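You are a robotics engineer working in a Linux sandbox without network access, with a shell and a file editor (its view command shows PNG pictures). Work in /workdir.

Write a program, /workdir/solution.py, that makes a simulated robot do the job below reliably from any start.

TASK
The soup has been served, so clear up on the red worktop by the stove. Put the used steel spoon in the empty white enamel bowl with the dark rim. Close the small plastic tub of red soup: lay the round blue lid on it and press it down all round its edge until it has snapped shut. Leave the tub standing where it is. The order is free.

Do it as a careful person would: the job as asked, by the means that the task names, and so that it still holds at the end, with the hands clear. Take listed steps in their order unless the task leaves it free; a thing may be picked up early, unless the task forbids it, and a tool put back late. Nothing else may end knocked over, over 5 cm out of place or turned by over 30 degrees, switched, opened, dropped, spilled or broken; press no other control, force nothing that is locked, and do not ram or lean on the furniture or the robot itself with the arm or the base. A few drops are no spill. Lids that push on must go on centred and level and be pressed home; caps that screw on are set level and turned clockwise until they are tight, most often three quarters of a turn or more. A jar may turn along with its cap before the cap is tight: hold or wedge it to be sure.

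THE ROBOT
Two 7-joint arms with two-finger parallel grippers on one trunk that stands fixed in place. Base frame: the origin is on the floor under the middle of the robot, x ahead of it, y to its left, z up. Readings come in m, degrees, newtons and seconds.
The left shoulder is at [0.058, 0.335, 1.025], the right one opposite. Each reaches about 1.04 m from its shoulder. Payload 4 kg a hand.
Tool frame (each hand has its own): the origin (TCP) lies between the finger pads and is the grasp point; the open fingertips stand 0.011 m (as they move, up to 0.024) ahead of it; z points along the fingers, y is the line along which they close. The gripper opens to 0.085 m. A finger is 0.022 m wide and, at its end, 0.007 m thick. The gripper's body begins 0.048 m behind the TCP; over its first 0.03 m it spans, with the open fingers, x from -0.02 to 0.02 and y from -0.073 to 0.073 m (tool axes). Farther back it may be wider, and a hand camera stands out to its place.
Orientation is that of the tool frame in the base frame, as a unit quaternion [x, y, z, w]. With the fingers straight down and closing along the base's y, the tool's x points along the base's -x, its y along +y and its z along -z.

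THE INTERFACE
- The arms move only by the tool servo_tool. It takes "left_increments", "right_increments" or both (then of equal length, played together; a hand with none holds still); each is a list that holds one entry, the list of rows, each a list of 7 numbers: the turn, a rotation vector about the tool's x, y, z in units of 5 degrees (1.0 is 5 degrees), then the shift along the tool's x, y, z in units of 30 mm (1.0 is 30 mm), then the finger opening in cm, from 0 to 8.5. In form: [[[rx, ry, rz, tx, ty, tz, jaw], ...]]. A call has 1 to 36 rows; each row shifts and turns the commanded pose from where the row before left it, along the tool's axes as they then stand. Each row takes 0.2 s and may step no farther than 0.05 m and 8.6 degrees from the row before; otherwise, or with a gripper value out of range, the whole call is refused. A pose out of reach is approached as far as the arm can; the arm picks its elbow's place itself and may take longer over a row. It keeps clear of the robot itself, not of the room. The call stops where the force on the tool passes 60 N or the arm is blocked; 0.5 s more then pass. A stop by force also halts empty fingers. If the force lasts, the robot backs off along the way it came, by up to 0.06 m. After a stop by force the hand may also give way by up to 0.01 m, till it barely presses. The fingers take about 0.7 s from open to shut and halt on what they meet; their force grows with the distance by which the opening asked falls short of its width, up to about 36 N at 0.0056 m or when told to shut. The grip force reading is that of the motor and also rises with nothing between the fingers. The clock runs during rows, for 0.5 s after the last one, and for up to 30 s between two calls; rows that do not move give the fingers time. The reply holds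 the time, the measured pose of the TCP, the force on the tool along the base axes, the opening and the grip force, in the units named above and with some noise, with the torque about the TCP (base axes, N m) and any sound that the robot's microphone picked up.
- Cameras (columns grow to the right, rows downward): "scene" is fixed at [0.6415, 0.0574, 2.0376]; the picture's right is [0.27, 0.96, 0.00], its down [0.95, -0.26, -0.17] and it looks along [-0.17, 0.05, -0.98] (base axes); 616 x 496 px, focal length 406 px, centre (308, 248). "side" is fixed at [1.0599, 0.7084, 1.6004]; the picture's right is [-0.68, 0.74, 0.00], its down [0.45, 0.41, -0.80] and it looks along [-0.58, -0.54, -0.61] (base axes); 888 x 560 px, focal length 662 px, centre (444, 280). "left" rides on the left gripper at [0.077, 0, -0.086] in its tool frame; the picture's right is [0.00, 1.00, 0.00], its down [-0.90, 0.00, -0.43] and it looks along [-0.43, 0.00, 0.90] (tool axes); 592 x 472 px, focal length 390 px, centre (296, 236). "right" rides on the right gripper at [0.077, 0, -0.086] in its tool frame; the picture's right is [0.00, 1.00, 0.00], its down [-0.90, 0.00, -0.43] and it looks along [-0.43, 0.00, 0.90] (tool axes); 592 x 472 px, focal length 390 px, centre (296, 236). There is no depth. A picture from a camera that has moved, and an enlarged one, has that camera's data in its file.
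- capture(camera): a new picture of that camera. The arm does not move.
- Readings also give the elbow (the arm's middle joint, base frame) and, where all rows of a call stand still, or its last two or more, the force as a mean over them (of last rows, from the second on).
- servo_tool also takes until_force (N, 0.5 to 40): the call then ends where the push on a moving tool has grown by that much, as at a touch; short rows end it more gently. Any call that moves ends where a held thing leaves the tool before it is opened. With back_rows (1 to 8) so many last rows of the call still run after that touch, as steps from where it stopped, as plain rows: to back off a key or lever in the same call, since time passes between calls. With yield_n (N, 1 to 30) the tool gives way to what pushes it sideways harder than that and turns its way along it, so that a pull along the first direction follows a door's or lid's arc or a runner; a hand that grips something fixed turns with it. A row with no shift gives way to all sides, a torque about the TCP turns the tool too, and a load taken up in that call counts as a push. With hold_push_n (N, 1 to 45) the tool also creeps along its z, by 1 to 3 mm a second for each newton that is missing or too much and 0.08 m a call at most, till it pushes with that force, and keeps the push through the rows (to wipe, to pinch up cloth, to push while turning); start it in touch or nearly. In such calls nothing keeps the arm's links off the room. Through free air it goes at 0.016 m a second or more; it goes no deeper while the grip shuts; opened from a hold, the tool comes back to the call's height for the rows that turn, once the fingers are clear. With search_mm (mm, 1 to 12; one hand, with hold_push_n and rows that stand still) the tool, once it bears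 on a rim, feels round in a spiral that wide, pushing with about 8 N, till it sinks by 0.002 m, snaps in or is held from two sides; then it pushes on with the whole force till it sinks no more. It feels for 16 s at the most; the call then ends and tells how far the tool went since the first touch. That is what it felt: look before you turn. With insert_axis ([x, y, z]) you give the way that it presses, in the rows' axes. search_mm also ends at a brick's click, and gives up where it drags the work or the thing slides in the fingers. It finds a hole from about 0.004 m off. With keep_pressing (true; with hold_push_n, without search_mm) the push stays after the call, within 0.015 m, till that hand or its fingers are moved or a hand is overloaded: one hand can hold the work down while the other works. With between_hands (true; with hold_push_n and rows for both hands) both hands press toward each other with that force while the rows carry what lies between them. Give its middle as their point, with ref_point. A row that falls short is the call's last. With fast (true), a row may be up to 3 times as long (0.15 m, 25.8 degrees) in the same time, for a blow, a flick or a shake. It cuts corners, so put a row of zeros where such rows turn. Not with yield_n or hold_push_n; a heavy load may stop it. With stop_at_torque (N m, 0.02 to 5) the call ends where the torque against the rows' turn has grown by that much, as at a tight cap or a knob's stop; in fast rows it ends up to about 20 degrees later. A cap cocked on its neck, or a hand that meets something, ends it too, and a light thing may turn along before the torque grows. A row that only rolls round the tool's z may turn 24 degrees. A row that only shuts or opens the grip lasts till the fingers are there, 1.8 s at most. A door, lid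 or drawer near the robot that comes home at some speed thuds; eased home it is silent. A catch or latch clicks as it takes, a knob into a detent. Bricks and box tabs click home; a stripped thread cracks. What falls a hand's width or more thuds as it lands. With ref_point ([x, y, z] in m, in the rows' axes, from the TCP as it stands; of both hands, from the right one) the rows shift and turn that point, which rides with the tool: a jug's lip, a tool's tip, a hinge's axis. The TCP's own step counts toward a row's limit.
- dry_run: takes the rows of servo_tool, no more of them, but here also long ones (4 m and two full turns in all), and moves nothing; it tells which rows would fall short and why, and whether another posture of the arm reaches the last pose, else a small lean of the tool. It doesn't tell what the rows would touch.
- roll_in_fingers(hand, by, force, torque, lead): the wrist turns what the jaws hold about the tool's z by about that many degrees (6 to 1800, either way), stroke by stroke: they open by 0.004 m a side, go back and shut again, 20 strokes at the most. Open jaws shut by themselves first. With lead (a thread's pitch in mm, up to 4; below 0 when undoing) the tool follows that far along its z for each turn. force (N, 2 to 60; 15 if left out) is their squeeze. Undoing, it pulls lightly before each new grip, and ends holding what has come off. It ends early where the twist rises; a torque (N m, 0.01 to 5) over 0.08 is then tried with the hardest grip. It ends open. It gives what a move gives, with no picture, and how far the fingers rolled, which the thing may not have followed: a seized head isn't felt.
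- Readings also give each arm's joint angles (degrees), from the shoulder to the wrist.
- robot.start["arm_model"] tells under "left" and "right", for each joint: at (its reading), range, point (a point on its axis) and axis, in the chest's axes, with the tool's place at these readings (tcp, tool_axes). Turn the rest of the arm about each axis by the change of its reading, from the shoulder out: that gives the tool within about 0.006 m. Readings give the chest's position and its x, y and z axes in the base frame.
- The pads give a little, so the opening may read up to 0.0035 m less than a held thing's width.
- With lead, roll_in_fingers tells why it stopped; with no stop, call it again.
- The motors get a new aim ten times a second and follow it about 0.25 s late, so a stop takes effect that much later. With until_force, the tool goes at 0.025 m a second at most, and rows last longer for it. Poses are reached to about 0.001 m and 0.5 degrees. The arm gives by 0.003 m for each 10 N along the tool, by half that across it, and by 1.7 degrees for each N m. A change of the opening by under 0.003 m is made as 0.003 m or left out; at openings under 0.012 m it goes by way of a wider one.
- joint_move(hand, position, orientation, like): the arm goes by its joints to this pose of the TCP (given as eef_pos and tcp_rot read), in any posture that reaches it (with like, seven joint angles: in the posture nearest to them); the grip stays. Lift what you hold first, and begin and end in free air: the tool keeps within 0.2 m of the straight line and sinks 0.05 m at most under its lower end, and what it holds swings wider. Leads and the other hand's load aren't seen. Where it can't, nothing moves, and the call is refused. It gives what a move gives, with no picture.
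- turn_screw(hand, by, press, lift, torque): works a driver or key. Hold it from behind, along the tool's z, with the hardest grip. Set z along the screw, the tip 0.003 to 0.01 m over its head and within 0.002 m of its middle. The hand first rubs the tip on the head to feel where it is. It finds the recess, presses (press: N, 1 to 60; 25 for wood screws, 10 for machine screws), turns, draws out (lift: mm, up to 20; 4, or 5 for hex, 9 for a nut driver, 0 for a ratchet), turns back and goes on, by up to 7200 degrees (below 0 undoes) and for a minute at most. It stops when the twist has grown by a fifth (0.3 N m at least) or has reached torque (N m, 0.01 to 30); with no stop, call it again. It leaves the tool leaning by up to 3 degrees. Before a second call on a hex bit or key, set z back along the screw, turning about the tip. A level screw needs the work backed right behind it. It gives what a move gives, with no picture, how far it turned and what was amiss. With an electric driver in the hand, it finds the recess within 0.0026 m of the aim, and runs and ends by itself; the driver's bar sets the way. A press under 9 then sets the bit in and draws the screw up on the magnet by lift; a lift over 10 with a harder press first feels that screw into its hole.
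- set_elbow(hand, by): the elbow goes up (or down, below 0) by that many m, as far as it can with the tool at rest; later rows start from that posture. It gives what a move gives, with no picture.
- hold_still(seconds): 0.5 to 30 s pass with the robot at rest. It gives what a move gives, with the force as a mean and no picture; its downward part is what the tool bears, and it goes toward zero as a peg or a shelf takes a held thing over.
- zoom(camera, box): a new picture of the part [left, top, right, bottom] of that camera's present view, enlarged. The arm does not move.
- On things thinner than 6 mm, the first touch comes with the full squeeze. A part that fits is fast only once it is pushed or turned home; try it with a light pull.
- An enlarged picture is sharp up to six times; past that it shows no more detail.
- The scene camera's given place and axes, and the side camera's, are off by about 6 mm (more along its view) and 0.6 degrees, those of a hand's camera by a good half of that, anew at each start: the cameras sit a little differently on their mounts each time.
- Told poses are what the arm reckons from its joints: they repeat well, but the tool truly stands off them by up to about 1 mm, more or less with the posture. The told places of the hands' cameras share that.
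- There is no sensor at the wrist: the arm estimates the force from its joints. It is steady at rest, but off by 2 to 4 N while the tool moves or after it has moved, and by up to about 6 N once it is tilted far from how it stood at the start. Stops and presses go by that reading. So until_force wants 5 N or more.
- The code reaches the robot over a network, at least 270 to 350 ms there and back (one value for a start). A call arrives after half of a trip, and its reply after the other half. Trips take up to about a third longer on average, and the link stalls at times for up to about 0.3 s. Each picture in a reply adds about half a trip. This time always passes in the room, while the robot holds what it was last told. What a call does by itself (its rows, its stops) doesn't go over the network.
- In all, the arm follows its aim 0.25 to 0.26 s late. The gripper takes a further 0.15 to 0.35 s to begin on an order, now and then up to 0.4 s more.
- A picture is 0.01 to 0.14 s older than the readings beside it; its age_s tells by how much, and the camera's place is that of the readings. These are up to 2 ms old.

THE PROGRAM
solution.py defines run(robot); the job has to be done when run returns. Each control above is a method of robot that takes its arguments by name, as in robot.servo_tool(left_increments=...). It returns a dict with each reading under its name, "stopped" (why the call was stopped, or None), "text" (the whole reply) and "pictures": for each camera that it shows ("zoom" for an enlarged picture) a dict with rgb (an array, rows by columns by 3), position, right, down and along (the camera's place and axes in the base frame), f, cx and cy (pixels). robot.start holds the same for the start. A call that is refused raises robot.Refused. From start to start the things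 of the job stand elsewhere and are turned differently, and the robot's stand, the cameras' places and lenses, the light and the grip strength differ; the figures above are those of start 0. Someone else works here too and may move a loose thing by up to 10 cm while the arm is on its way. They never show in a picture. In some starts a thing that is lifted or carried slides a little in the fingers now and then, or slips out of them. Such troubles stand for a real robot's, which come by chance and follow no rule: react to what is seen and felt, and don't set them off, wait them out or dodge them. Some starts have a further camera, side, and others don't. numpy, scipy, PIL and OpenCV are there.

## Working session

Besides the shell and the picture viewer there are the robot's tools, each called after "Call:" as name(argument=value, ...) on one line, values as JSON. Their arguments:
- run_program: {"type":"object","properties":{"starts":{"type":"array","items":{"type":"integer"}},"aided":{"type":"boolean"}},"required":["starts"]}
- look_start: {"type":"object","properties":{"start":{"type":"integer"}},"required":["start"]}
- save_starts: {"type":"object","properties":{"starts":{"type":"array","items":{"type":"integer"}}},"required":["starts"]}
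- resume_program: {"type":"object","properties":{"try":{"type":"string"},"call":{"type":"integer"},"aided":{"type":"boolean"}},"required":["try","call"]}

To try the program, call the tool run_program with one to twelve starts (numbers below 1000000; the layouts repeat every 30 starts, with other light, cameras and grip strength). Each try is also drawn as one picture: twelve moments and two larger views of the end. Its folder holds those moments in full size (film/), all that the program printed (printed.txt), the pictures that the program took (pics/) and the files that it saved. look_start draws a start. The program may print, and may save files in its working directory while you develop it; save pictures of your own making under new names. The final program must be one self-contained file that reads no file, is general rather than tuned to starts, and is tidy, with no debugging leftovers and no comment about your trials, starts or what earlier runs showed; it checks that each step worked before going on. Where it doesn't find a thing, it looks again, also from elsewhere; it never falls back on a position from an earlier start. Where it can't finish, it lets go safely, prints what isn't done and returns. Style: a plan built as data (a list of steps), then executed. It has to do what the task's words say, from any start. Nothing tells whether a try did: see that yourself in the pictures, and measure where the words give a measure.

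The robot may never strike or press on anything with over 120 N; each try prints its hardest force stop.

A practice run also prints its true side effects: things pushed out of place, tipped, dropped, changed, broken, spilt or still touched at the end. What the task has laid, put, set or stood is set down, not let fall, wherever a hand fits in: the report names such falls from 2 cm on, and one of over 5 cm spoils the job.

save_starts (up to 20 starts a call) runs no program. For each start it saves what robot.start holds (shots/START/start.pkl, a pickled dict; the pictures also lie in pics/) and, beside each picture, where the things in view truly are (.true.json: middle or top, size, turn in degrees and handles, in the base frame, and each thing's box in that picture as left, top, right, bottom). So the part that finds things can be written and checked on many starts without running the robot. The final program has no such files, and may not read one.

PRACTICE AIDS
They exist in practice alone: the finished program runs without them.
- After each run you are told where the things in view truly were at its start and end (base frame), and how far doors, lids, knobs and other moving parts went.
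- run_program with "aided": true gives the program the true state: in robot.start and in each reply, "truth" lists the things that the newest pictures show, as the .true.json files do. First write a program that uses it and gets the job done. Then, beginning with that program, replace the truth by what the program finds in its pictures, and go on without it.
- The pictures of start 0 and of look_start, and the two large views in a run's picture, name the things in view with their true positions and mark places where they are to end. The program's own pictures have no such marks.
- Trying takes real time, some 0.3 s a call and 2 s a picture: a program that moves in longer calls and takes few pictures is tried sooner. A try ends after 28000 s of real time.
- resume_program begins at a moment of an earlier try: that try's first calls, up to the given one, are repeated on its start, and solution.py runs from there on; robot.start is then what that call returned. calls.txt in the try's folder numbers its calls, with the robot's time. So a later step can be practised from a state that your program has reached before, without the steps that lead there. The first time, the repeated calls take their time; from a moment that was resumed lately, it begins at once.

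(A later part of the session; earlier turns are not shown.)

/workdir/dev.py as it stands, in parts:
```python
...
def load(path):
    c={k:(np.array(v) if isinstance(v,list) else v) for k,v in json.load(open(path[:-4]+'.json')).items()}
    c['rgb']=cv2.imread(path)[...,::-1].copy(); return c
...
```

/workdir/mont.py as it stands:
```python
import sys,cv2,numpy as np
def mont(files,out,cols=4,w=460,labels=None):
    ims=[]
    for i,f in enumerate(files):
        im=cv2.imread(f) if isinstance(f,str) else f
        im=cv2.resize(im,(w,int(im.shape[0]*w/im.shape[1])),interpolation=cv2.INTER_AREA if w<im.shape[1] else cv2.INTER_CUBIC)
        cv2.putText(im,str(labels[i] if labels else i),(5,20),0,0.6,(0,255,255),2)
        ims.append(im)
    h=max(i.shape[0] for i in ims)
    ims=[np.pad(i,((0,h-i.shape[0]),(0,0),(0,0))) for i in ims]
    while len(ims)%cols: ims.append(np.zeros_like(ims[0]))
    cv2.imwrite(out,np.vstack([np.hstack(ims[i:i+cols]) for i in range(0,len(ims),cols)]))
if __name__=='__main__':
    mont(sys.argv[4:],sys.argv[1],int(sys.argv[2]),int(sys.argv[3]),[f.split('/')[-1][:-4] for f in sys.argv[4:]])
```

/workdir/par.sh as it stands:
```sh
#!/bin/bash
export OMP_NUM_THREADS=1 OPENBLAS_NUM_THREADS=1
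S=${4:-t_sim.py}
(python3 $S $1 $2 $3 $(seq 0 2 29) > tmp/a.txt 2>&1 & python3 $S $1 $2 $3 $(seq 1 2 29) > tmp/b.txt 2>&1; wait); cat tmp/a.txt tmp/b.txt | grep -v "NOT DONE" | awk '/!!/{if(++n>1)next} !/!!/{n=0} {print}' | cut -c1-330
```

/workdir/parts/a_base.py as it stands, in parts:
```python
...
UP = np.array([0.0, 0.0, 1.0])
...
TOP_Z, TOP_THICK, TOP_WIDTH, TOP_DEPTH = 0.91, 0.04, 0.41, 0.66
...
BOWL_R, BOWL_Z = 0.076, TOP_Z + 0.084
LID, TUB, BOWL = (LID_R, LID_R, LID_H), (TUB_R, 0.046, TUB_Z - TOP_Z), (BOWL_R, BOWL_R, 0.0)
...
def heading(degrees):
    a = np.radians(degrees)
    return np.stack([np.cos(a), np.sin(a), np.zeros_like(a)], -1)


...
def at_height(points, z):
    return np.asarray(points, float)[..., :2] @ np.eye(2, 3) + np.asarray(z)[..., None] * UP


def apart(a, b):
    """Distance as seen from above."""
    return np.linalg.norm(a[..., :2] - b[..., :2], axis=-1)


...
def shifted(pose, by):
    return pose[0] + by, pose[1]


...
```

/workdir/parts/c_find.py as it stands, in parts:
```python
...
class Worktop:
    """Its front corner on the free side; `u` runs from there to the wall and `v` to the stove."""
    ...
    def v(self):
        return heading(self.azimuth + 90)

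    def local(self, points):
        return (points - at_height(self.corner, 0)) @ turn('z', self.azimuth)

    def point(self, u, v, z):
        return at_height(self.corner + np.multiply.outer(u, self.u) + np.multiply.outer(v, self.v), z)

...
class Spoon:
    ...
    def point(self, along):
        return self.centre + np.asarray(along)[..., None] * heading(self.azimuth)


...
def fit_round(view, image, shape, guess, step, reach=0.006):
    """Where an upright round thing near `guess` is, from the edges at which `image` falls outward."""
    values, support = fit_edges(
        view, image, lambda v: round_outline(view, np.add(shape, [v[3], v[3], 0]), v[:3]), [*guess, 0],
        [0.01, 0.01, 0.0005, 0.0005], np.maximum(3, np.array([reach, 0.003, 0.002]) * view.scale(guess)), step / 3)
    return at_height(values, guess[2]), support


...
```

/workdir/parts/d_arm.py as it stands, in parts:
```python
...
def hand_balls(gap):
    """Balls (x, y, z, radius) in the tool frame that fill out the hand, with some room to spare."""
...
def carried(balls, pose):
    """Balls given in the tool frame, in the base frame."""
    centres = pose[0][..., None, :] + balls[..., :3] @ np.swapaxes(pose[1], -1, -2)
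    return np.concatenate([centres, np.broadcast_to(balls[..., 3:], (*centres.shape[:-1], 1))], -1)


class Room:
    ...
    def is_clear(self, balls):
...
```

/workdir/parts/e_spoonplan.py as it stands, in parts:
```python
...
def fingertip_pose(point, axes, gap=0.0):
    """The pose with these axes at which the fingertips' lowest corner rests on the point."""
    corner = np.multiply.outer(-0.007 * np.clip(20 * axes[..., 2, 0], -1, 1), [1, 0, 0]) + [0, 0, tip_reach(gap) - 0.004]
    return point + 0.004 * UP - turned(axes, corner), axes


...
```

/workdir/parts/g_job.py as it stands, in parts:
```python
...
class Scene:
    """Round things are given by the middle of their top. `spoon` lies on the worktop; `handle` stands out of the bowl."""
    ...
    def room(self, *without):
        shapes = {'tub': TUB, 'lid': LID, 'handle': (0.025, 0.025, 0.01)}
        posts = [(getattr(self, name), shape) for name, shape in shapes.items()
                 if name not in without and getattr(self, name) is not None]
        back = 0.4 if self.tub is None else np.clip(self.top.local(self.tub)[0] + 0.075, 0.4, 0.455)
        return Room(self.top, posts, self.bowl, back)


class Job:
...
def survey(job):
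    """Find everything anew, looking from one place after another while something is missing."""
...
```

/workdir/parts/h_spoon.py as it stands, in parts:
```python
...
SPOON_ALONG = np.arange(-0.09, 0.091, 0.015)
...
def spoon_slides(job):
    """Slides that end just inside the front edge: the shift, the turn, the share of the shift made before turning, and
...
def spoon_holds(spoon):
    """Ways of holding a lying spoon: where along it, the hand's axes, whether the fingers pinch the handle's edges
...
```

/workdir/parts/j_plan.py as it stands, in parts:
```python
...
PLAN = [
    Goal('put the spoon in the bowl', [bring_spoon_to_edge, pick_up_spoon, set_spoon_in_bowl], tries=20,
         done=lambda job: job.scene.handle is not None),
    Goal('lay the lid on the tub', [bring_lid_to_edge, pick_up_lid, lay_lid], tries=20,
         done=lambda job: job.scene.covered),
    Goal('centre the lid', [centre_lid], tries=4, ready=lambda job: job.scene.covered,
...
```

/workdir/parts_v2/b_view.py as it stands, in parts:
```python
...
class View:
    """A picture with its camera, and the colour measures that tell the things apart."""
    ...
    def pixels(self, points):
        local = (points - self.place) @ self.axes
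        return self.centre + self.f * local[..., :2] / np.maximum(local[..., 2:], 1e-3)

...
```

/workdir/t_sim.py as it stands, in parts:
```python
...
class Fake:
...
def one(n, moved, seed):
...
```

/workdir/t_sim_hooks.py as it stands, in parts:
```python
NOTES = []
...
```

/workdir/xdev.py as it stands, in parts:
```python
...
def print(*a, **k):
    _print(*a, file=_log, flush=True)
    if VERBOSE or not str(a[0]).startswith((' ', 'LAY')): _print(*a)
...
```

```bash
cd /workdir && for s in 172 174 145 191; do echo == $s; grep "fit_spoon\|did not work\|find_bowl" runs/056_start$s/log.txt | cut -c1-250; done; sed -n 50,60p runs/056_start138/log.txt | cut -c1-200; ls runs/056_start138/pics | head -20
```

```text
== 172
    find_bowl -> [ 0.9257 -0.0535  0.994 ]
    fit_spoon -> (Spoon(centre=array([0.754 , 0.0761, 0.91  ]), azimuth=np.float64(194.60607851299125)), 0.839)
    fit_spoon -> (Spoon(centre=array([0.7561, 0.0732, 0.91  ]), azimuth=np.float64(194.0609599958295)), 0.522)
    fit_spoon -> (Spoon(centre=array([0.7559, 0.0726, 0.91  ]), azimuth=np.float64(194.23986030795524)), 0.765)
    find_bowl -> [ 0.926  -0.0534  0.994 ]
    fit_spoon -> (Spoon(centre=array([0.6437, 0.067 , 0.91  ]), azimuth=np.float64(284.04559668983165)), 0.929)
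    fit_spoon -> (Spoon(centre=array([0.6456, 0.0642, 0.91  ]), azimuth=np.float64(284.4693912778876)), 0.750)
That did not work: the fingers missed the spoon.
    find_bowl -> [ 0.9262 -0.0537  0.994 ]
    fit_spoon -> (Spoon(centre=array([0.7246, 0.0433, 0.91  ]), azimuth=np.float64(288.6971132990918)), 0.964)
    fit_spoon -> (Spoon(centre=array([0.725 , 0.0433, 0.91  ]), azimuth=np.float64(288.6277828358033)), 1.000)
    fit_spoon -> (Spoon(centre=array([0.7246, 0.0428, 0.91  ]), azimuth=np.float64(288.5311816638564)), 0.957)
    find_bowl -> [ 0.9258 -0.0533  0.994 ]
    fit_spoon -> (Spoon(centre=array([0.666 , 0.0895, 0.91  ]), azimuth=np.float64(304.2909838842597)), 0.982)
    fit_spoon -> (Spoon(centre=array([0.6692, 0.0862, 0.91  ]), azimuth=np.float64(304.72775167276825)), 0.768)
    find_bowl -> [ 0.9271 -0.0537  0.994 ]
    fit_spoon -> (Spoon(centre=array([ 1.0174, -0.2073,  0.91  ]), azimuth=np.float64(196.03300397182335)), 0.345)
    find_bowl -> [ 0.9272 -0.0537  0.994 ]
    fit_spoon -> (Spoon(centre=array([ 0.9682, -0.2359,  0.91  ]), azimuth=np.float64(212.03733303134544)), 0.339)
    find_bowl -> [ 0.926  -0.0532  0.994 ]
    fit_spoon -> (Spoon(centre=array([ 1.0336, -0.2021,  0.91  ]), azimuth=np.float64(203.0221781622345)), 0.170)
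== 174
    find_bowl -> [ 0.9346 -0.043   0.994 ]
    fit_spoon -> (Spoon(centre=array([0.724, 0.131, 0.91 ]), azimuth=np.float64(42.64119648904005)), 0.766)
    fit_spoon -> (Spoon(centre=array([0.7229, 0.1292, 0.91  ]), azimuth=np.float64(43.15513850528609)), 0.638)
    fit_spoon -> (Spoon(centre=array([0.7231, 0.1295, 0.91  ]), azimuth=np.float64(43.171410083924854)), 1.000)
    find_bowl -> [ 0.9341 -0.0428  0.994 ]
    fit_spoon -> (Spoon(centre=array([0.6645, 0.0905, 0.91  ]), azimuth=np.float64(296.5928692088745)), 0.750)
    fit_spoon -> (Spoon(centre=array([0.6649, 0.0885, 0.91  ]), azimuth=np.float64(296.66183203857236)), 0.625)
That did not work: the fingers missed the spoon.
    find_bowl -> [ 0.9339 -0.0425  0.994 ]
    fit_spoon -> (Spoon(centre=array([0.7483, 0.101 , 0.91  ]), azimuth=np.float64(295.37123333061817)), 0.875)
    fit_spoon -> (Spoon(centre=array([0.749 , 0.0999, 0.91  ]), azimuth=np.float64(295.14941456558216)), 0.957)
    fit_spoon -> (Spoon(centre=array([0.7489, 0.0994, 0.91  ]), azimuth=np.float64(295.1418479720509)), 1.000)
    find_bowl -> [ 0.9335 -0.0429  0.994 ]
    fit_spoon -> (Spoon(centre=array([0.6432, 0.0709, 0.91  ]), azimuth=np.float64(295.5934859841961)), 0.786)
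    fit_spoon -> (Spoon(centre=array([0.6442, 0.0693, 0.91  ]), azimuth=np.float64(295.891988663993)), 0.804)
    find_bowl -> [ 0.9338 -0.0429  0.994 ]
    fit_spoon -> (Spoon(centre=array([ 0.9447, -0.2021,  0.91  ]), azimuth=np.float64(221.41609524275623)), 0.321)
    find_bowl -> [ 0.9341 -0.0429  0.994 ]
    fit_spoon -> (Spoon(centre=array([ 0.9434, -0.2026,  0.91  ]), azimuth=np.float64(224.7435226247729)), 0.339)
    find_bowl -> [ 0.9344 -0.0431  0.994 ]
    fit_spoon -> (Spoon(centre=array([ 0.9683, -0.1834,  0.91  ]), azimuth=np.float64(38.62710129466167)), 0.321)
== 145
    find_bowl -> [ 0.9437 -0.0744  0.994 ]
    fit_spoon -> (Spoon(centre=array([0.8452, 0.0366, 0.91  ]), azimuth=np.float64(21.691684082940593)), 0.732)
    fit_spoon -> (Spoon(centre=array([0.8459, 0.0365, 0.91  ]), azimuth=np.float64(22.040091435428685)), 0.821)
    fit_spoon -> (Spoon(centre=array([0.8455, 0.0365, 0.91  ]), azimuth=np.float64(22.006792363600884)), 0.865)
    find_bowl -> [ 0.9445 -0.0743  0.994 ]
    fit_spoon -> (Spoon(centre=array([0.6679, 0.0857, 0.91  ]), azimuth=np.float64(307.85883999450084)), 0.893)
    fit_spoon -> (Spoon(centre=array([0.6691, 0.0843, 0.91  ]), azimuth=np.float64(307.9579722737011)), 0.768)
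That did not work: the fingers missed the spoon.
    find_bowl -> [ 0.9438 -0.0746  0.994 ]
    fit_spoon -> (Spoon(centre=array([0.6708, 0.0206, 0.91  ]), azimuth=np.float64(307.6838801597856)), 1.000)
    fit_spoon -> (Spoon(centre=array([0.6714, 0.0214, 0.91  ]), azimuth=np.float64(307.75790805511735)), 0.975)
    fit_spoon -> (Spoon(centre=array([0.6713, 0.0215, 0.91  ]), azimuth=np.float64(307.7547679793813)), 0.976)
    find_bowl -> [ 0.9439 -0.0742  0.994 ]
    fit_spoon -> (Spoon(centre=array([0.6662, 0.0864, 0.91  ]), azimuth=np.float64(308.485256966093)), 0.911)
    fit_spoon -> (Spoon(centre=array([0.6682, 0.0848, 0.91  ]), azimuth=np.float64(308.6257068118164)), 0.768)
    find_bowl -> [ 0.944  -0.0746  0.994 ]
    fit_spoon -> (Spoon(centre=array([ 0.8904, -0.3372,  0.91  ]), azimuth=np.float64(92.93573016193821)), 0.312)
    find_bowl -> [ 0.9443 -0.0742  0.994 ]
    fit_spoon -> (Spoon(centre=array([ 0.9667, -0.3211,  0.91  ]), azimuth=np.float64(95.4349601008133)), 0.357)
    find_bowl -> [ 0.9442 -0.0743  0.994 ]
    fit_spoon -> (Spoon(centre=array([ 1.0633, -0.2211,  0.91  ]), azimuth=np.float64(16.477435553409396)), 0.408)
    find_bowl -> [ 0.9435 -0.0745  0.994 ]
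    fit_spoon -> (Spoon(centre=array([ 1.0618, -0.2222,  0.91  ]), azimuth=np.float64(16.917660967278056)), 0.459)
== 191
    find_bowl -> [0.8968 0.016  0.994 ]
    fit_spoon -> (Spoon(centre=array([0.729 , 0.1327, 0.91  ]), azimuth=np.float64(219.17042348898394)), 0.946)
    fit_spoon -> (Spoon(centre=array([0.7283, 0.1346, 0.91  ]), azimuth=np.float64(218.94362040323733)), 0.761)
    fit_spoon -> (Spoon(centre=array([0.7283, 0.1346, 0.91  ]), azimuth=np.float64(218.94362040323733)), 0.000)
That did not work: the spoon is no longer where it was.
    find_bowl -> [0.897  0.0159 0.994 ]
    fit_spoon -> (Spoon(centre=array([0.8063, 0.1124, 0.91  ]), azimuth=np.float64(223.39830951488963)), 0.964)
    fit_spoon -> (Spoon(centre=array([0.8047, 0.1168, 0.91  ]), azimuth=np.float64(223.48699723097343)), 0.841)
    fit_spoon -> (Spoon(centre=array([0.8046, 0.1166, 0.91  ]), azimuth=np.float64(223.44814060299842)), 0.976)
    find_bowl -> [0.8968 0.0164 0.994 ]
    fit_spoon -> (Spoon(centre=array([0.6678, 0.1505, 0.91  ]), azimuth=np.float64(269.4215590358818)), 0.857)
    fit_spoon -> (Spoon(centre=array([0.6674, 0.1522, 0.91  ]), azimuth=np.float64(269.4468433324557)), 0.955)
    fit_spoon -> (Spoon(centre=array([0.6672, 0.1521, 0.91  ]), azimuth=np.float64(269.3668847284751)), 0.950)
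    find_bowl -> [0.8969 0.0163 0.994 ]
    fit_spoon -> (Spoon(centre=array([0.6687, 0.1545, 0.91  ]), azimuth=np.float64(299.6607669763447)), 0.893)
    fit_spoon -> (Spoon(centre=array([0.6696, 0.1523, 0.91  ]), azimuth=np.float64(299.76826462550315)), 0.571)
    find_bowl -> [0.8969 0.016  0.994 ]
    fit_spoon -> (Spoon(centre=array([0.5279, 0.0858, 0.91  ]), azimuth=np.float64(228.49676468631282)), 0.595)
    find_bowl -> [0.8972 0.0162 0.994 ]
    fit_spoon -> (Spoon(centre=array([0.5248, 0.0831, 0.91  ]), azimuth=np.float64(228.49525510712337)), 0.477)
    find_bowl -> [0.8969 0.0165 0.994 ]
    fit_spoon -> (Spoon(centre=array([0.5392, 0.0977, 0.91  ]), azimuth=np.float64(228.03761644462074)), 0.489)
    find_bowl -> [0.8969 0.0159 0.994 ]
    fit_spoon -> (Spoon(centre=array([0.5375, 0.0951, 0.91  ]), azimuth=np.float64(228.24887349801003)), 0.511)
Now: put the spoon in the bowl.
That did not work: neither arm can slide the spoon.
  #18 joint_move l t=55 [0.5506, 0.1442, 1.2944] F [-1.0, -0.1, -2.6] gap 0.0849 G 0.0 [ 17   4  13  72 -30  70  43]
  #19 capture left 
    fit_worktop -> (Worktop(corner=array([ 0.4271, -0.0153,  0.91  ]), azimuth=np.float64(-44.919716834344904)), 0.755)
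    fit_round -> ([0.7983 0.0091 0.994 ], 0.878)
    find_bowl -> [0.7983 0.0091 0.994 ]
    fit_spoon -> (Spoon(centre=array([0.7261, 0.0596, 0.91  ]), azimuth=np.float64(220.4899886090741)), 0.500)
    fit_round -> ([ 0.5214 -0.0409  0.92  ], 1.000)
    fit_tilted_lid -> ([ 0.521  -0.04    0.9234], [-0.0402 -0.0378  0.9985], 1.000)
    fit_tilted_lid -> ([ 0.5194 -0.0283  0.9572], [-0.0475 -0.2072  0.9771], 0.727)
000_left.json
000_left.png
000_right.json
000_right.png
000_scene.json
000_scene.png
000_side.json
000_side.png
001_scene.json
001_scene.png
006_left.json
006_left.png
012_left.json
012_left.png
017_left.json
017_left.png
024_left.json
024_left.png
027_left.json
027_left.png
```

```bash
cd /workdir && python3 - <<'EOF'
from PIL import Image
import json,glob
a=Image.open('runs/056_start138/pics/000_side.png'); print(a.size)
b=Image.open('runs/056_start138/pics/017_left.png')
W=Image.new('RGB',(888+592,560)); W.paste(a,(0,0)); W.paste(b,(888,0)); W.save('tmp/m.png')
f=glob.glob('shots/18/pics/*scene*.true.json')[0]
for t in json.load(open(f)) if isinstance(json.load(open(f)),list) else json.load(open(f)).get('things',[]):
    if any(k in t['name'] for k in ('spoon','bowl','tub')): print(t)
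EOF
```

```text
(888, 560)
{'name': 'spoon', 'centre': [0.648, 0.072, 0.914], 'size': [0.18, 0.038, 0.009], 'yaw': -147.0, 'tilt': 0, 'foot_top_z': [0.91, 0.919], 'box': [185, 274, 288, 313]}
{'name': 'enamel bowl', 'centre': [0.799, 0.009, 0.953], 'size': [0.16, 0.156, 0.085], 'yaw': 26.0, 'tilt': 0, 'foot_top_z': [0.91, 0.995], 'box': [154, 140, 255, 240]}
{'name': 'soup tub', 'centre': [0.653, -0.159, 0.945], 'size': [0.11, 0.11, 0.07], 'yaw': -151.0, 'tilt': 0, 'foot_top_z': [0.91, 0.98], 'box': [308, 160, 374, 232]}
{'name': 'soup tub lid', 'centre': [0.524, -0.042, 0.915], 'size': [0.119, 0.116, 0.01], 'yaw': -135.0, 'tilt': 0, 'foot_top_z': [0.91, 0.92], 'box': [302, 269, 372, 339]}
```

View /workdir/tmp/m.png

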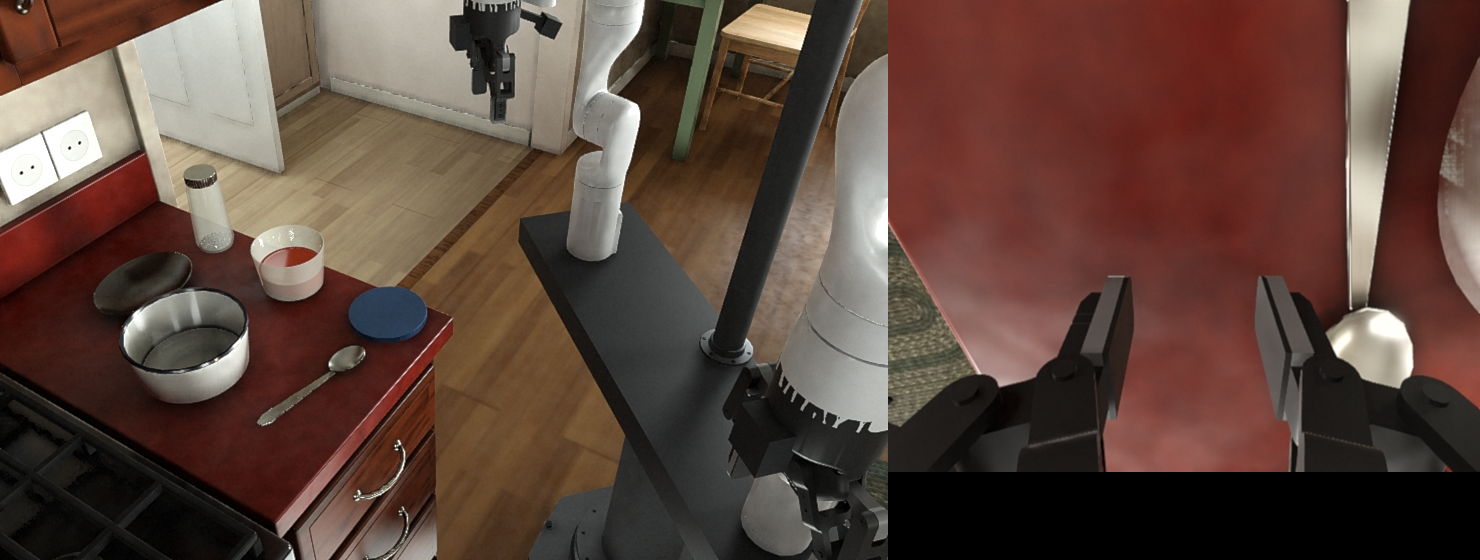

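```bash
cd /workdir && cat > t_tight.py <<'EOF'
exec(open('t_sim.py').read().split("if __name__")[0])
def clearance(W, sp):
    pts = sp.point(SPOON_ALONG); half = np.where(SPOON_ALONG > 0.035, 0.017, 0.008)
    c = [(apart(pts, getattr(W, k)) - r - half).min() for k, r in (('bowl', 0.072), ('tub', 0.05), ('lid', 0.058))]
    l = W.top.local(pts)
    return min(c + [(0.41 - l[:, 1] - half).min()]), l
def displace(W, name, rng):
    for k in range(20000):
        d = rng.uniform(0.05, 0.1) * heading(rng.uniform(0, 360))
        sp = Spoon(W.spoon.centre + d, W.spoon.azimuth + rng.uniform(-10, 10))
        c, l = clearance(W, sp)
        if 0.001 < c < (0.015 if k < 15000 else 1) and l[:, :2].min() > 0.0 and l[:, 0].max() < 0.42:
            W.spoon = sp; NOTES.append('c=%.3f' % c); return
if __name__ == '__main__':
    ONLY, moved, seed = 'spoon', 'spoon', int(sys.argv[3])
    del PLAN[1:]; PLAN[0].tries = 2
    for n in (list(map(int, sys.argv[4:])) or range(30)): one(n, moved, seed)
EOF
time ./par.sh spoon spoon 0 t_tight.py
```

```text
0 spoon 0 3s jm 4 
   spoon [0.114 0.292] 68 lid [0.085 0.055] tub [0.275 0.103] bowl [0.214 0.283]
   That did not work: neither arm can slide the spoon.
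2 spoon 0 4s jm 7 (2s) lpinch[tilt 22 tw 45 ld 0.0 -> v 0.21 sk -17] roll 90 az 0 
4 spoon 0 3s jm 7 (2s) lpinch[tilt 0 tw 15 ld 0.0 -> v 0.24 sk -10] roll 90 az -20 
6 spoon 0 3s jm 7 (2s) lpinch[tilt 22 tw -45 ld 0.0 -> v 0.24 sk -13] roll -90 az 0 
8 spoon 0 4s jm 7 (2s) lpinch[tilt 0 tw -90 ld 0.0 -> v 0.24 sk -13] roll -90 az 0 
10 spoon 0 4s jm 7 (2s) lpinch[tilt 0 tw -90 ld 0.0 -> v 0.24 sk -14] roll 90 az 0 
12 spoon 0 4s jm 7 (2s) lpinch[tilt 22 tw -15 ld 0.0 -> v 0.21 sk -13] roll -90 az 0 
14 spoon 0 4s jm 9 (3s) rpinch[tilt 22 tw 60 ld 0.0 -> v 0.18 sk -15] roll 90 az 0 
16 spoon 0 3s jm 7 (1s) lpinch[tilt 0 tw -75 ld 0.0 -> v 0.21 sk -20] roll 90 az 0 
18 spoon 0 4s jm 8 (2s) lpinch[tilt 11 tw 90 ld 0.0 -> v 0.24 sk -14] roll 90 az 0 
20 spoon 0 4s jm 7 (2s) lpinch[tilt 11 tw 105 ld 0.0 -> v 0.24 sk -18] roll -90 az 0 
22 spoon 0 5s jm 11 (3s) rpinch[tilt 55 tw 105 ld 0.0 -> v 0.21 sk -23] roll 90 az 0 
24 spoon 0 3s jm 7 (2s) lpinch[tilt 11 tw -105 ld 0.0 -> v 0.24 sk -19] roll 90 az 0 
26 spoon 0 3s jm 7 (2s) lPRESS[tilt 20 tw 45 ld 0.0 -> v 0.24 sk -18] roll -90 az 0 
28 spoon 0 3s jm 7 (2s) lpinch[tilt 11 tw 75 ld 0.0 -> v 0.24 sk -18] roll -90 az 0 
1 spoon 0 3s jm 7 (2s) lpinch[tilt 11 tw 75 ld 0.0 -> v 0.24 sk -15] roll -90 az 0 
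3 spoon 0 3s jm 7 (2s) lpinch[tilt 11 tw -105 ld 0.0 -> v 0.24 sk -18] roll 90 az 0 
5 spoon 0 7s jm 8 (4s) lpinch[tilt 33 tw 90 ld 0.0 -> v 0.15 sk -75] (3s) lpinch[tilt 0 tw 60 ld 0.0 -> v 0.24 sk -15] roll 90 az -20 
7 spoon 0 5s jm 10 (3s) rpinch[tilt 44 tw -105 ld 0.0 -> v 0.21 sk 3] roll 90 az 0 
9 spoon 0 4s jm 7 (2s) lpinch[tilt 11 tw -90 ld 0.0 -> v 0.24 sk -17] roll -90 az 0 
11 spoon 0 4s jm 7 (2s) lpinch[tilt 0 tw 75 ld 1.0 -> v 0.24 sk -19] roll 90 az 0 
13 spoon 0 4s jm 7 (2s) lpinch[tilt 0 tw -120 ld 0.0 -> v 0.21 sk -22] roll -90 az 0 
15 spoon 0 4s jm 7 (2s) lpinch[tilt 33 tw -15 ld 0.0 -> v 0.24 sk -3] roll -90 az -20 
17 spoon 0 4s jm 8 (2s) lpinch[tilt 0 tw 135 ld 0.0 -> v 0.24 sk -13] roll 90 az 0 
19 spoon 0 6s jm 9 (2s) lpinch[tilt 33 tw 75 ld 0.0 -> v 0.15 sk -71] (2s) lpinch[tilt 0 tw 45 ld 0.0 -> v 0.21 sk -26] roll 90 az 0 
21 spoon 0 3s jm 7 (2s) lpinch[tilt 0 tw -75 ld 0.0 -> v 0.24 sk -18] roll -90 az 0 
23 spoon 0 3s jm 7 (2s) lPRESS[tilt 20 tw 30 ld 0.0 -> v 0.21 sk -21] roll -90 az -20 
25 spoon 0 4s jm 7 (3s) lpinch[tilt 44 tw -75 ld 0.0 -> v 0.21 sk -7] roll -90 az -20 
27 spoon 0 3s jm 7 (1s) lpinch[tilt 22 tw -105 ld 1.0 -> v 0.21 sk -19] roll 90 az 0 
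29 spoon 0 3s jm 8 (2s) rpinch[tilt 33 tw 60 ld 0.5 -> v 0.18 sk -32] roll 90 az -20 
real	1m1.731s
user	1m52.519s
sys	0m2.475s
```

```bash
cd /workdir && cat > t_why2.py <<'EOF'
exec(open('t_tight.py').read().split("if __name__ == '__main__':\n    ONLY, moved, seed = 'spoon'")[0])
def why(n, sp):
    global W, ROBOT
    l = L[n]; W = Scene(Worktop(l['corner'], -45.), l['bowl'], l['tub'], l['lid'], sp, lid_up=UP)
    if not isinstance(sp, Spoon): W.spoon = Spoon(W.top.point(sp[0], sp[1], TOP_Z), sp[2])
    ROBOT = Fake(n); job = Job(ROBOT); survey(job); scene = job.scene; room = scene.room()
    print('clear', clearance(W, W.spoon)[0], W.top.local(W.spoon.centre), W.top.local(W.bowl))
    along, axes, pinched, cost = spoon_holds(scene.spoon)
    over = shifted(fingertip_pose(scene.spoon.point(along), axes), 0.006 * UP)
    for gap in (0.04, 0.03, 0.0):
        free = room.is_clear(carried(hand_balls(gap), over))
        print('gap', gap, 'free pinch', (free & pinched).sum(), 'press', (free & ~pinched).sum(), along[free], np.degrees(np.arccos(-axes[free, 2, 2])).round())
    shift, twist, lead, c = spoon_slides(job)
    print('slides', len(c), sorted(set(twist)), sorted(set(lead)))
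why(18, Spoon(np.array([0.7262, 0.0599, 0.91]), 220.5))
why(0, (0.114, 0.292, 68))
EOF
python3 t_why2.py
```

```text
clear 0.00629386154837281 [0.151 0.264 0.91 ] [0.238 0.28  0.994]
gap 0.04 free pinch 0 press 0 [] []
gap 0.03 free pinch 0 press 0 [] []
gap 0.0 free pinch 0 press 1 [-0.06] [50.]
slides 209 [np.float64(-210.0), np.float64(-195.0), np.float64(-180.0), np.float64(-165.0), np.float64(-150.0), np.float64(-135.0), np.float64(-120.0), np.float64(-105.0), np.float64(-90.0), np.float64(-75.0), np.float64(-60.0), np.float64(-45.0), np.float64(-30.0), np.float64(-15.0), np.float64(0.0), np.float64(15.0), np.float64(30.0), np.float64(45.0), np.float64(60.0), np.float64(75.0), np.float64(90.0), np.float64(105.0), np.float64(120.0), np.float64(135.0), np.float64(150.0), np.float64(165.0), np.float64(180.0), np.float64(195.0), np.float64(210.0)] [np.float64(0.0), np.float64(0.5), np.float64(1.0)]
clear 0.008473097722925711 [0.114 0.292 0.91 ] [0.214 0.283 0.994]
gap 0.04 free pinch 0 press 0 [] []
gap 0.03 free pinch 0 press 0 [] []
gap 0.0 free pinch 3 press 0 [0.005 0.005 0.005] [44. 33. 33.]
slides 118 [np.float64(-90.0), np.float64(-75.0), np.float64(-60.0), np.float64(-45.0), np.float64(-30.0), np.float64(-15.0), np.float64(0.0), np.float64(15.0), np.float64(30.0), np.float64(45.0), np.float64(60.0), np.float64(75.0), np.float64(90.0), np.float64(105.0), np.float64(120.0), np.float64(135.0)] [np.float64(0.0), np.float64(0.5), np.float64(1.0)]
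```

```bash
cd /workdir && grep -l "\]\], False), \[" runs/*/log.txt; grep -l "False" runs/04*/log.txt runs/05*/log.txt runs/04*/printed.txt 2>/dev/null | head; ls runs | tr '\n' ' ' | cut -c1-3000
```

```text
runs/052_start180/log.txt
runs/052_start180/log.txt
003_start0 004_start0 005_start0 006_start0 007_start0 008_start0 009_start0 010_start0 011_start0 012_start0 013_start0 014_start12 015_start12 016_start0 017_start0 018_start0 018_start1 018_start3 019_start3 020_start0 020_start1 020_start3 021_start3 022_start1 023_start3 023_start4 024_start3 025_start3 026_start3 027_start3 028_start3 029_start3 030_start3 031_start3 032_start3 033_start3 034_start16 034_start21 034_start3 034_start4 035_start3 036_start3 037_start21 037_start3 037_start4 037_start7 038_start21 039_start21 040_start120 040_start121 040_start122 040_start125 040_start126 040_start128 040_start129 040_start130 040_start131 040_start132 041_start129 042_start129 044_start129 045_start129 046_start129 047_start129 048_start129 049_start133 049_start134 049_start135 049_start136 049_start137 049_start138 049_start139 049_start140 049_start141 049_start142 049_start143 049_start144 050_start145 050_start146 050_start147 050_start148 050_start149 050_start150 050_start151 050_start152 050_start153 050_start154 050_start157 050_start159 051_start129 051_start137 051_start148 051_start151 052_start160 052_start161 052_start162 052_start163 052_start167 052_start169 052_start173 052_start175 052_start176 052_start179 052_start180 052_start185 053_start164 053_start165 053_start166 053_start168 053_start170 053_start181 053_start182 053_start183 053_start184 053_start186 053_start187 053_start188 054_start184 055_start184 056_start138 056_start145 056_start151 056_start171 056_start172 056_start174 056_start177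 056_start178 056_start184 056_start189 056_start190 056_start191 
```

```bash
cd /workdir && cat dev.py | head -60; cat x9.py x8.py | head -80
```

```text
import numpy as np, cv2, pickle, json, glob
from lib0 import *
from mont import mont
def load(path):
    c={k:(np.array(v) if isinstance(v,list) else v) for k,v in json.load(open(path[:-4]+'.json')).items()}
    c['rgb']=cv2.imread(path)[...,::-1].copy(); return c
def start(s): return pickle.load(open(f'shots/{s}/start.pkl','rb'))
def truth(s):
    T={}
    for k in (s%30,s%30+30,s):
        for f in glob.glob(f'shots/{k}/pics/*.true.json'):
            for t in json.load(open(f))['things']: T[t['name']]=t
    return T
def back(c,uv,z):
    uv=np.asarray(uv,float)
    d=c['along']+((uv[...,:1]-c['cx'])*c['right']+(uv[...,1:]-c['cy'])*c['down'])/c['f']
    return c['position']+d*((z-c['position'][2])/d[...,2:])
def rect(c,z=0.91,x=(0.35,1.25),y=(-0.55,0.4),res=0.002):
    X,Y=np.meshgrid(np.arange(x[1],x[0],-res),np.arange(y[1],y[0],-res),indexing='ij')
    uv=proj(c,np.stack([X,Y,np.full_like(X,z)],-1)).astype(np.float32)
    return cv2.remap(c['rgb'],uv[...,0]-.5,uv[...,1]-.5,cv2.INTER_LINEAR)
def grid(c,P,e1,e2,r1,r2,g,px=0.00025):
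    a=np.arange(r1[0],r1[1],px); b=np.arange(r2[1],r2[0],-px); A,Bz=np.meshgrid(a,b)
    uv=proj(c,P+A[...,None]*e1+Bz[...,None]*e2).astype(np.float32)-.5
    im=cv2.remap(c['rgb'],uv[...,0],uv[...,1],cv2.INTER_LINEAR)[...,::-1].copy(); im=(255*(im/255.)**0.7).astype(np.uint8)
    for t in np.arange(-1,1,g):
        x=int(round((t-r1[0])/px)); y=int(round((r2[1]-t)/px)); col=(0,255,255) if abs(t)<1e-6 else (0,160,0)
        cv2.line(im,(x,0),(x,len(b)),col,1); cv2.line(im,(0,y),(len(a),y),col,1); cv2.putText(im,'%d'%round(t*1000),(0,y),0,0.4,(255,255,255)); cv2.putText(im,'%d'%round(t*1000),(x,len(b)-4),0,0.4,(255,255,255))
    return im

def run(robot):
    job = resumed(robot, 129, 'right', SPOON_GAP, spoon=Spoon(np.array([0.6875, 0.0905, 0.91]), 20.0), top=Worktop(np.array([0.4639, -0.0533, 0.91]), -45.0)); robot = job.robot
    arm, left, spoon = job.arm, job.arms['left'], job.scene.spoon
    left.jaw = OPEN
    axes = tool_axes(-65, 65, 180)
    cam = np.array([0.6, 0.3, 0.965])
    pose = cam - axes @ [0.077, 0, -0.086], axes
    print(job.scene.top.local(pose[0]))
    axes = tool_axes(-55, 75, 90)
    pose = np.array([0.54, 0.2, 0.935]), axes
    stops = pick([(pose[0] + [-0.05, 0.05, 0.2], axes), pose], None)
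    room = job.scene.room()
    _, posture = left.plan(room, stops, 0.03, np.zeros(1))
    left.swing(pick(stops, 0)[0], posture, room); left.move(pose); left.set_jaws(OPEN)
    def shot():
        v = View(robot.capture(camera='left')['pictures']['left'])
        p = v.pixels(spoon.point(np.array([-0.09, 0.09]))); c = p.mean(0); h = np.abs(p[0] - p[1]).max() / 2 + 15
        robot.r.zoom(camera='left', box=[int(max(c[0] - h * 0.6, 0)), int(max(c[1] - h, 0)), int(min(c[0] + h * 0.6, 591)), int(min(c[1] + h, 471))])
    shot()
    grasp = fingertip_pose(spoon.point(-0.062), tool_axes(spoon.azimuth, 22, 180))
    touch_down(arm, grasp, 0.004); arm.set_jaws(0.0)
    shot()
    arm.move(shifted(grasp, 0.012 * UP), pace=0.004)
    shot()

CASES = [(a, 33, 0.004) for _ in range(14) for a in (-0.015, -0.062, 0.005)]
def run(robot):
    job = resumed(robot, 129, 'right', SPOON_GAP, spoon=Spoon(np.array([0.6875, 0.0905, 0.91]), 20.0)); robot = job.robot
    arm = job.arm
    def truth():
        r = robot.r.capture(camera='right'); t = [t for t in r['truth'] if t['name'] == 'spoon']
        return t[0] if t else dict(tilt=None, foot_top_z=None)
    for along, lean, press in CASES:
        spoon = job.scene.spoon
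        out = []
        try:
            for k in range(1):
                t = truth()
                if t['tilt'] is not None: spoon = Spoon(at_height(t['centre'], TOP_Z), t['yaw'])
                spoon = job.scene.spoon = fit_spoon(arm.look(), spoon)[0]
                grasp = fingertip_pose(spoon.point(along), tool_axes(spoon.azimuth, lean, 180))
                arm.move(shifted(grasp, 0.025 * UP), pace=0.015)
            arm.settle(shifted(grasp, 0.012 * UP)); home = fingertip_pose(Spoon(np.array([0.675, 0.085, 0.91]), 20.0).point(along), tool_axes(20.0, lean, 180))
            touch_down(arm, grasp, press); arm.set_jaws(0.0); out = [arm.gap, arm.reply['right_grip_force'], arm.reply['right_force'][2]]
            arm.move(shifted(grasp, 0.015 * UP), pace=0.008); out += [arm.gap]
            arm.move(arm.chain.drawn_in(shifted(grasp, 0.11 * UP), 0.7), pace=0.02); arm.move(shifted(home, 0.02 * UP), pace=0.02); t = truth(); out += [arm.gap, t['tilt'], t['foot_top_z']]
            arm.feel(shifted(home, 0.002 * UP), 6, pace=0.004)
        except Trouble as e: out += [str(e)[22:80], round(arm.pose[0][2], 3)]
        print('R', along, lean, press, *out)
        try: arm.set_jaws(SPOON_GAP); arm.move((at_height(arm.aim[0], 0.99), arm.aim[1]))
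        except Trouble as e: print(e)
VERBOSE = False
```

```bash
cd /workdir && grep -n -A32 "False), \[" runs/052_start180/log.txt | cut -c1-200 | grep -v "fit_round\|fit_tilted\|find_"; python3 - <<'EOF'
exec(''.join(open(f).read() for f in sorted(__import__('glob').glob('parts/*.py'))))
import dev
# bowl profile from a level view: overlay candidate foot radii in the hand picture
c = dev.load('runs/056_start138/pics/017_left.png'); v = View(c)
im = c['rgb'][..., ::-1].copy()
for r, z, col in ((0.06, 0.91, (0,255,0)), (0.065, 0.91, (0,255,255)), (0.07, 0.91, (255,0,0))):
    p = v.pixels(np.array([0.799, 0.009, z]) + r * heading(np.arange(0, 360, 3)))
    for q in p: cv2.circle(im, tuple(int(x) for x in q), 1, col, -1)
c2 = dev.load('runs/056_start138/pics/000_side.png'); v2 = View(c2)
bowl, s = fit_round(v2, np.log(v2.pale + 15), BOWL, np.array([0.799, 0.009, BOWL_Z]), 0.7, 0.02); print(bowl, s)
S = 5; x0, y0 = 100, 260
im2 = cv2.resize(c2['rgb'][y0:y0+160, x0:x0+170, ::-1], None, fx=S, fy=S, interpolation=cv2.INTER_CUBIC)
for r, z, col in ((0.06, 0.91, (0,255,0)), (0.065, 0.91, (0,255,255)), (0.07, 0.91, (255,0,0)), (0.076, BOWL_Z, (0,0,255)), (0.072, 0.95, (255,0,255))):
    p = (v2.pixels(at_height(bowl, z) + r * heading(np.arange(0, 360, 3))) - [x0, y0]) * S
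    for q in p: cv2.circle(im2, tuple(int(x) for x in q), 1, col, -1)
W = np.zeros((800, 850 + 592, 3), np.uint8); W[:, :850] = im2; W[:472, 850:] = im
cv2.imwrite('tmp/m.png', W)
EOF
```

```text
23: [ 0.342   0.     -0.9397]], False), [array([-0.1258, -0.111 ,  0.    ]), np.float64(-60.0), np.float64(0.0)])
24-  #5 servo_tool l t=24 [0.6251, 0.1438, 1.2946] F [0.4, 1.0, 0.7] gap 0.0 G 11.2 [ -7  17 -19  58 -20  70  36]
25-  #6 joint_move l t=26 [0.647, 0.1731, 1.1599] F [0.2, -0.3, 0.2] gap 0.0 G 11.4 [14 27 -1 54  0 79  0]
26-  #7 servo_tool l t=29 [0.7546, 0.1438, 1.0353] F [0.2, -0.3, -0.1] gap 0.0 G 11.8 [15 45  0 44  0 71  0]
27-  #8 capture left 
28-    fit_spoon -> (Spoon(centre=array([0.7645, 0.1721, 0.91  ]), azimuth=np.float64(72.55357898429624)), 0.865)
29-  #9 servo_tool l t=31 [0.7557, 0.1437, 0.9635] F [0.6, -0.2, 0.9] gap 0.0 G 11.4 [15 47  0 54  0 59  0]
30-  #10 servo_tool l t=32 [0.755, 0.1437, 0.9499] F [0.7, -0.3, 0.8] gap 0.0 G 12.4 [15 47  0 56  0 57  0]
31-  #11 servo_tool l t=34 [0.755, 0.1438, 0.9504] F [0.6, -0.4, 0.7] gap 0.0 G 11.4 [15 47  0 56  0 57  0]
32-  #12 capture left 
33-    fit_spoon -> (Spoon(centre=array([0.7648, 0.1725, 0.91  ]), azimuth=np.float64(72.58132374358954)), 0.893)
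34-  #13 servo_tool l t=37 [0.7549, 0.1438, 0.938] F [0.6, 0.3, 1.4] gap 0.0 G 10.5 [15 48  0 57  0 55  0] stopped in row 10 (left hand): the force on the tool changed by as much as was asked; the 
35-  #14 servo_tool l t=38 [0.7552, 0.1437, 0.9377] F [-1.2, 1.2, 8.4] gap 0.0 G 10.5 [15 47  0 58  0 55  0]
36-  #15 servo_tool l t=44 [0.6118, 0.0554, 0.9377] F [2.4, 0.7, 7.6] gap 0.0 G 10.4 [  4  41 -26  74   2  54  52]
37-  #16 servo_tool l t=46 [0.6088, 0.056, 0.9558] F [1.0, 0.2, -1.0] gap 0.0 G 11.1 [  4  40 -26  73   1  57  51]
38-  #17 servo_tool l t=47 [0.6059, 0.0654, 0.9844] F [-0.5, 0.2, 0.2] gap 0.0 G 11.4 [  3  38 -27  71   1  61  52]
39-  #18 servo_tool l t=50 [0.566, 0.0789, 1.1601] F [0.7, 0.3, -0.2] gap 0.0 G 11.6 [  4  29 -28  53  -2  87  48]
40-  #19 joint_move l t=52 [0.6239, 0.1463, 1.2952] F [-0.2, -0.2, 0.2] gap 0.0 G 11.5 [ -8  16 -19  58 -20  70  37]
41-  #20 servo_tool l t=54 [0.624, 0.1463, 1.2947] F [-0.1, 0.0, 0.1] gap 0.0848 G 0.0 [ -8  16 -19  58 -20  70  37]
42-  #21 capture left 
43-    fit_worktop -> (Worktop(corner=array([ 0.5011, -0.0138,  0.91  ]), azimuth=np.float64(-44.88911990574933)), 0.870)
46-    fit_spoon -> (Spoon(centre=array([0.6342, 0.0783, 0.91  ]), azimuth=np.float64(43.92361617071948)), 0.893)
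53-    plan_slide -> (left, [ 21.2924  25.225  -10.8115  53.5556   4.681  101.5651 -74.0598], [(array([0.4909, 0.1101, 1.16  ]), array([[ 0.7203,  0.6937,  0.    ],
54-       [ 0.6937, -0.7203,  0.    ],
55-       [ 0.    ,  0.    , -1.    ]])), (array([0.6054, 0.0505, 1.0341]), array([[ 0.7203,  0.6937,  0.    ],
[0.79900175 0.01635647 0.994     ] 0.7888888888888889
```

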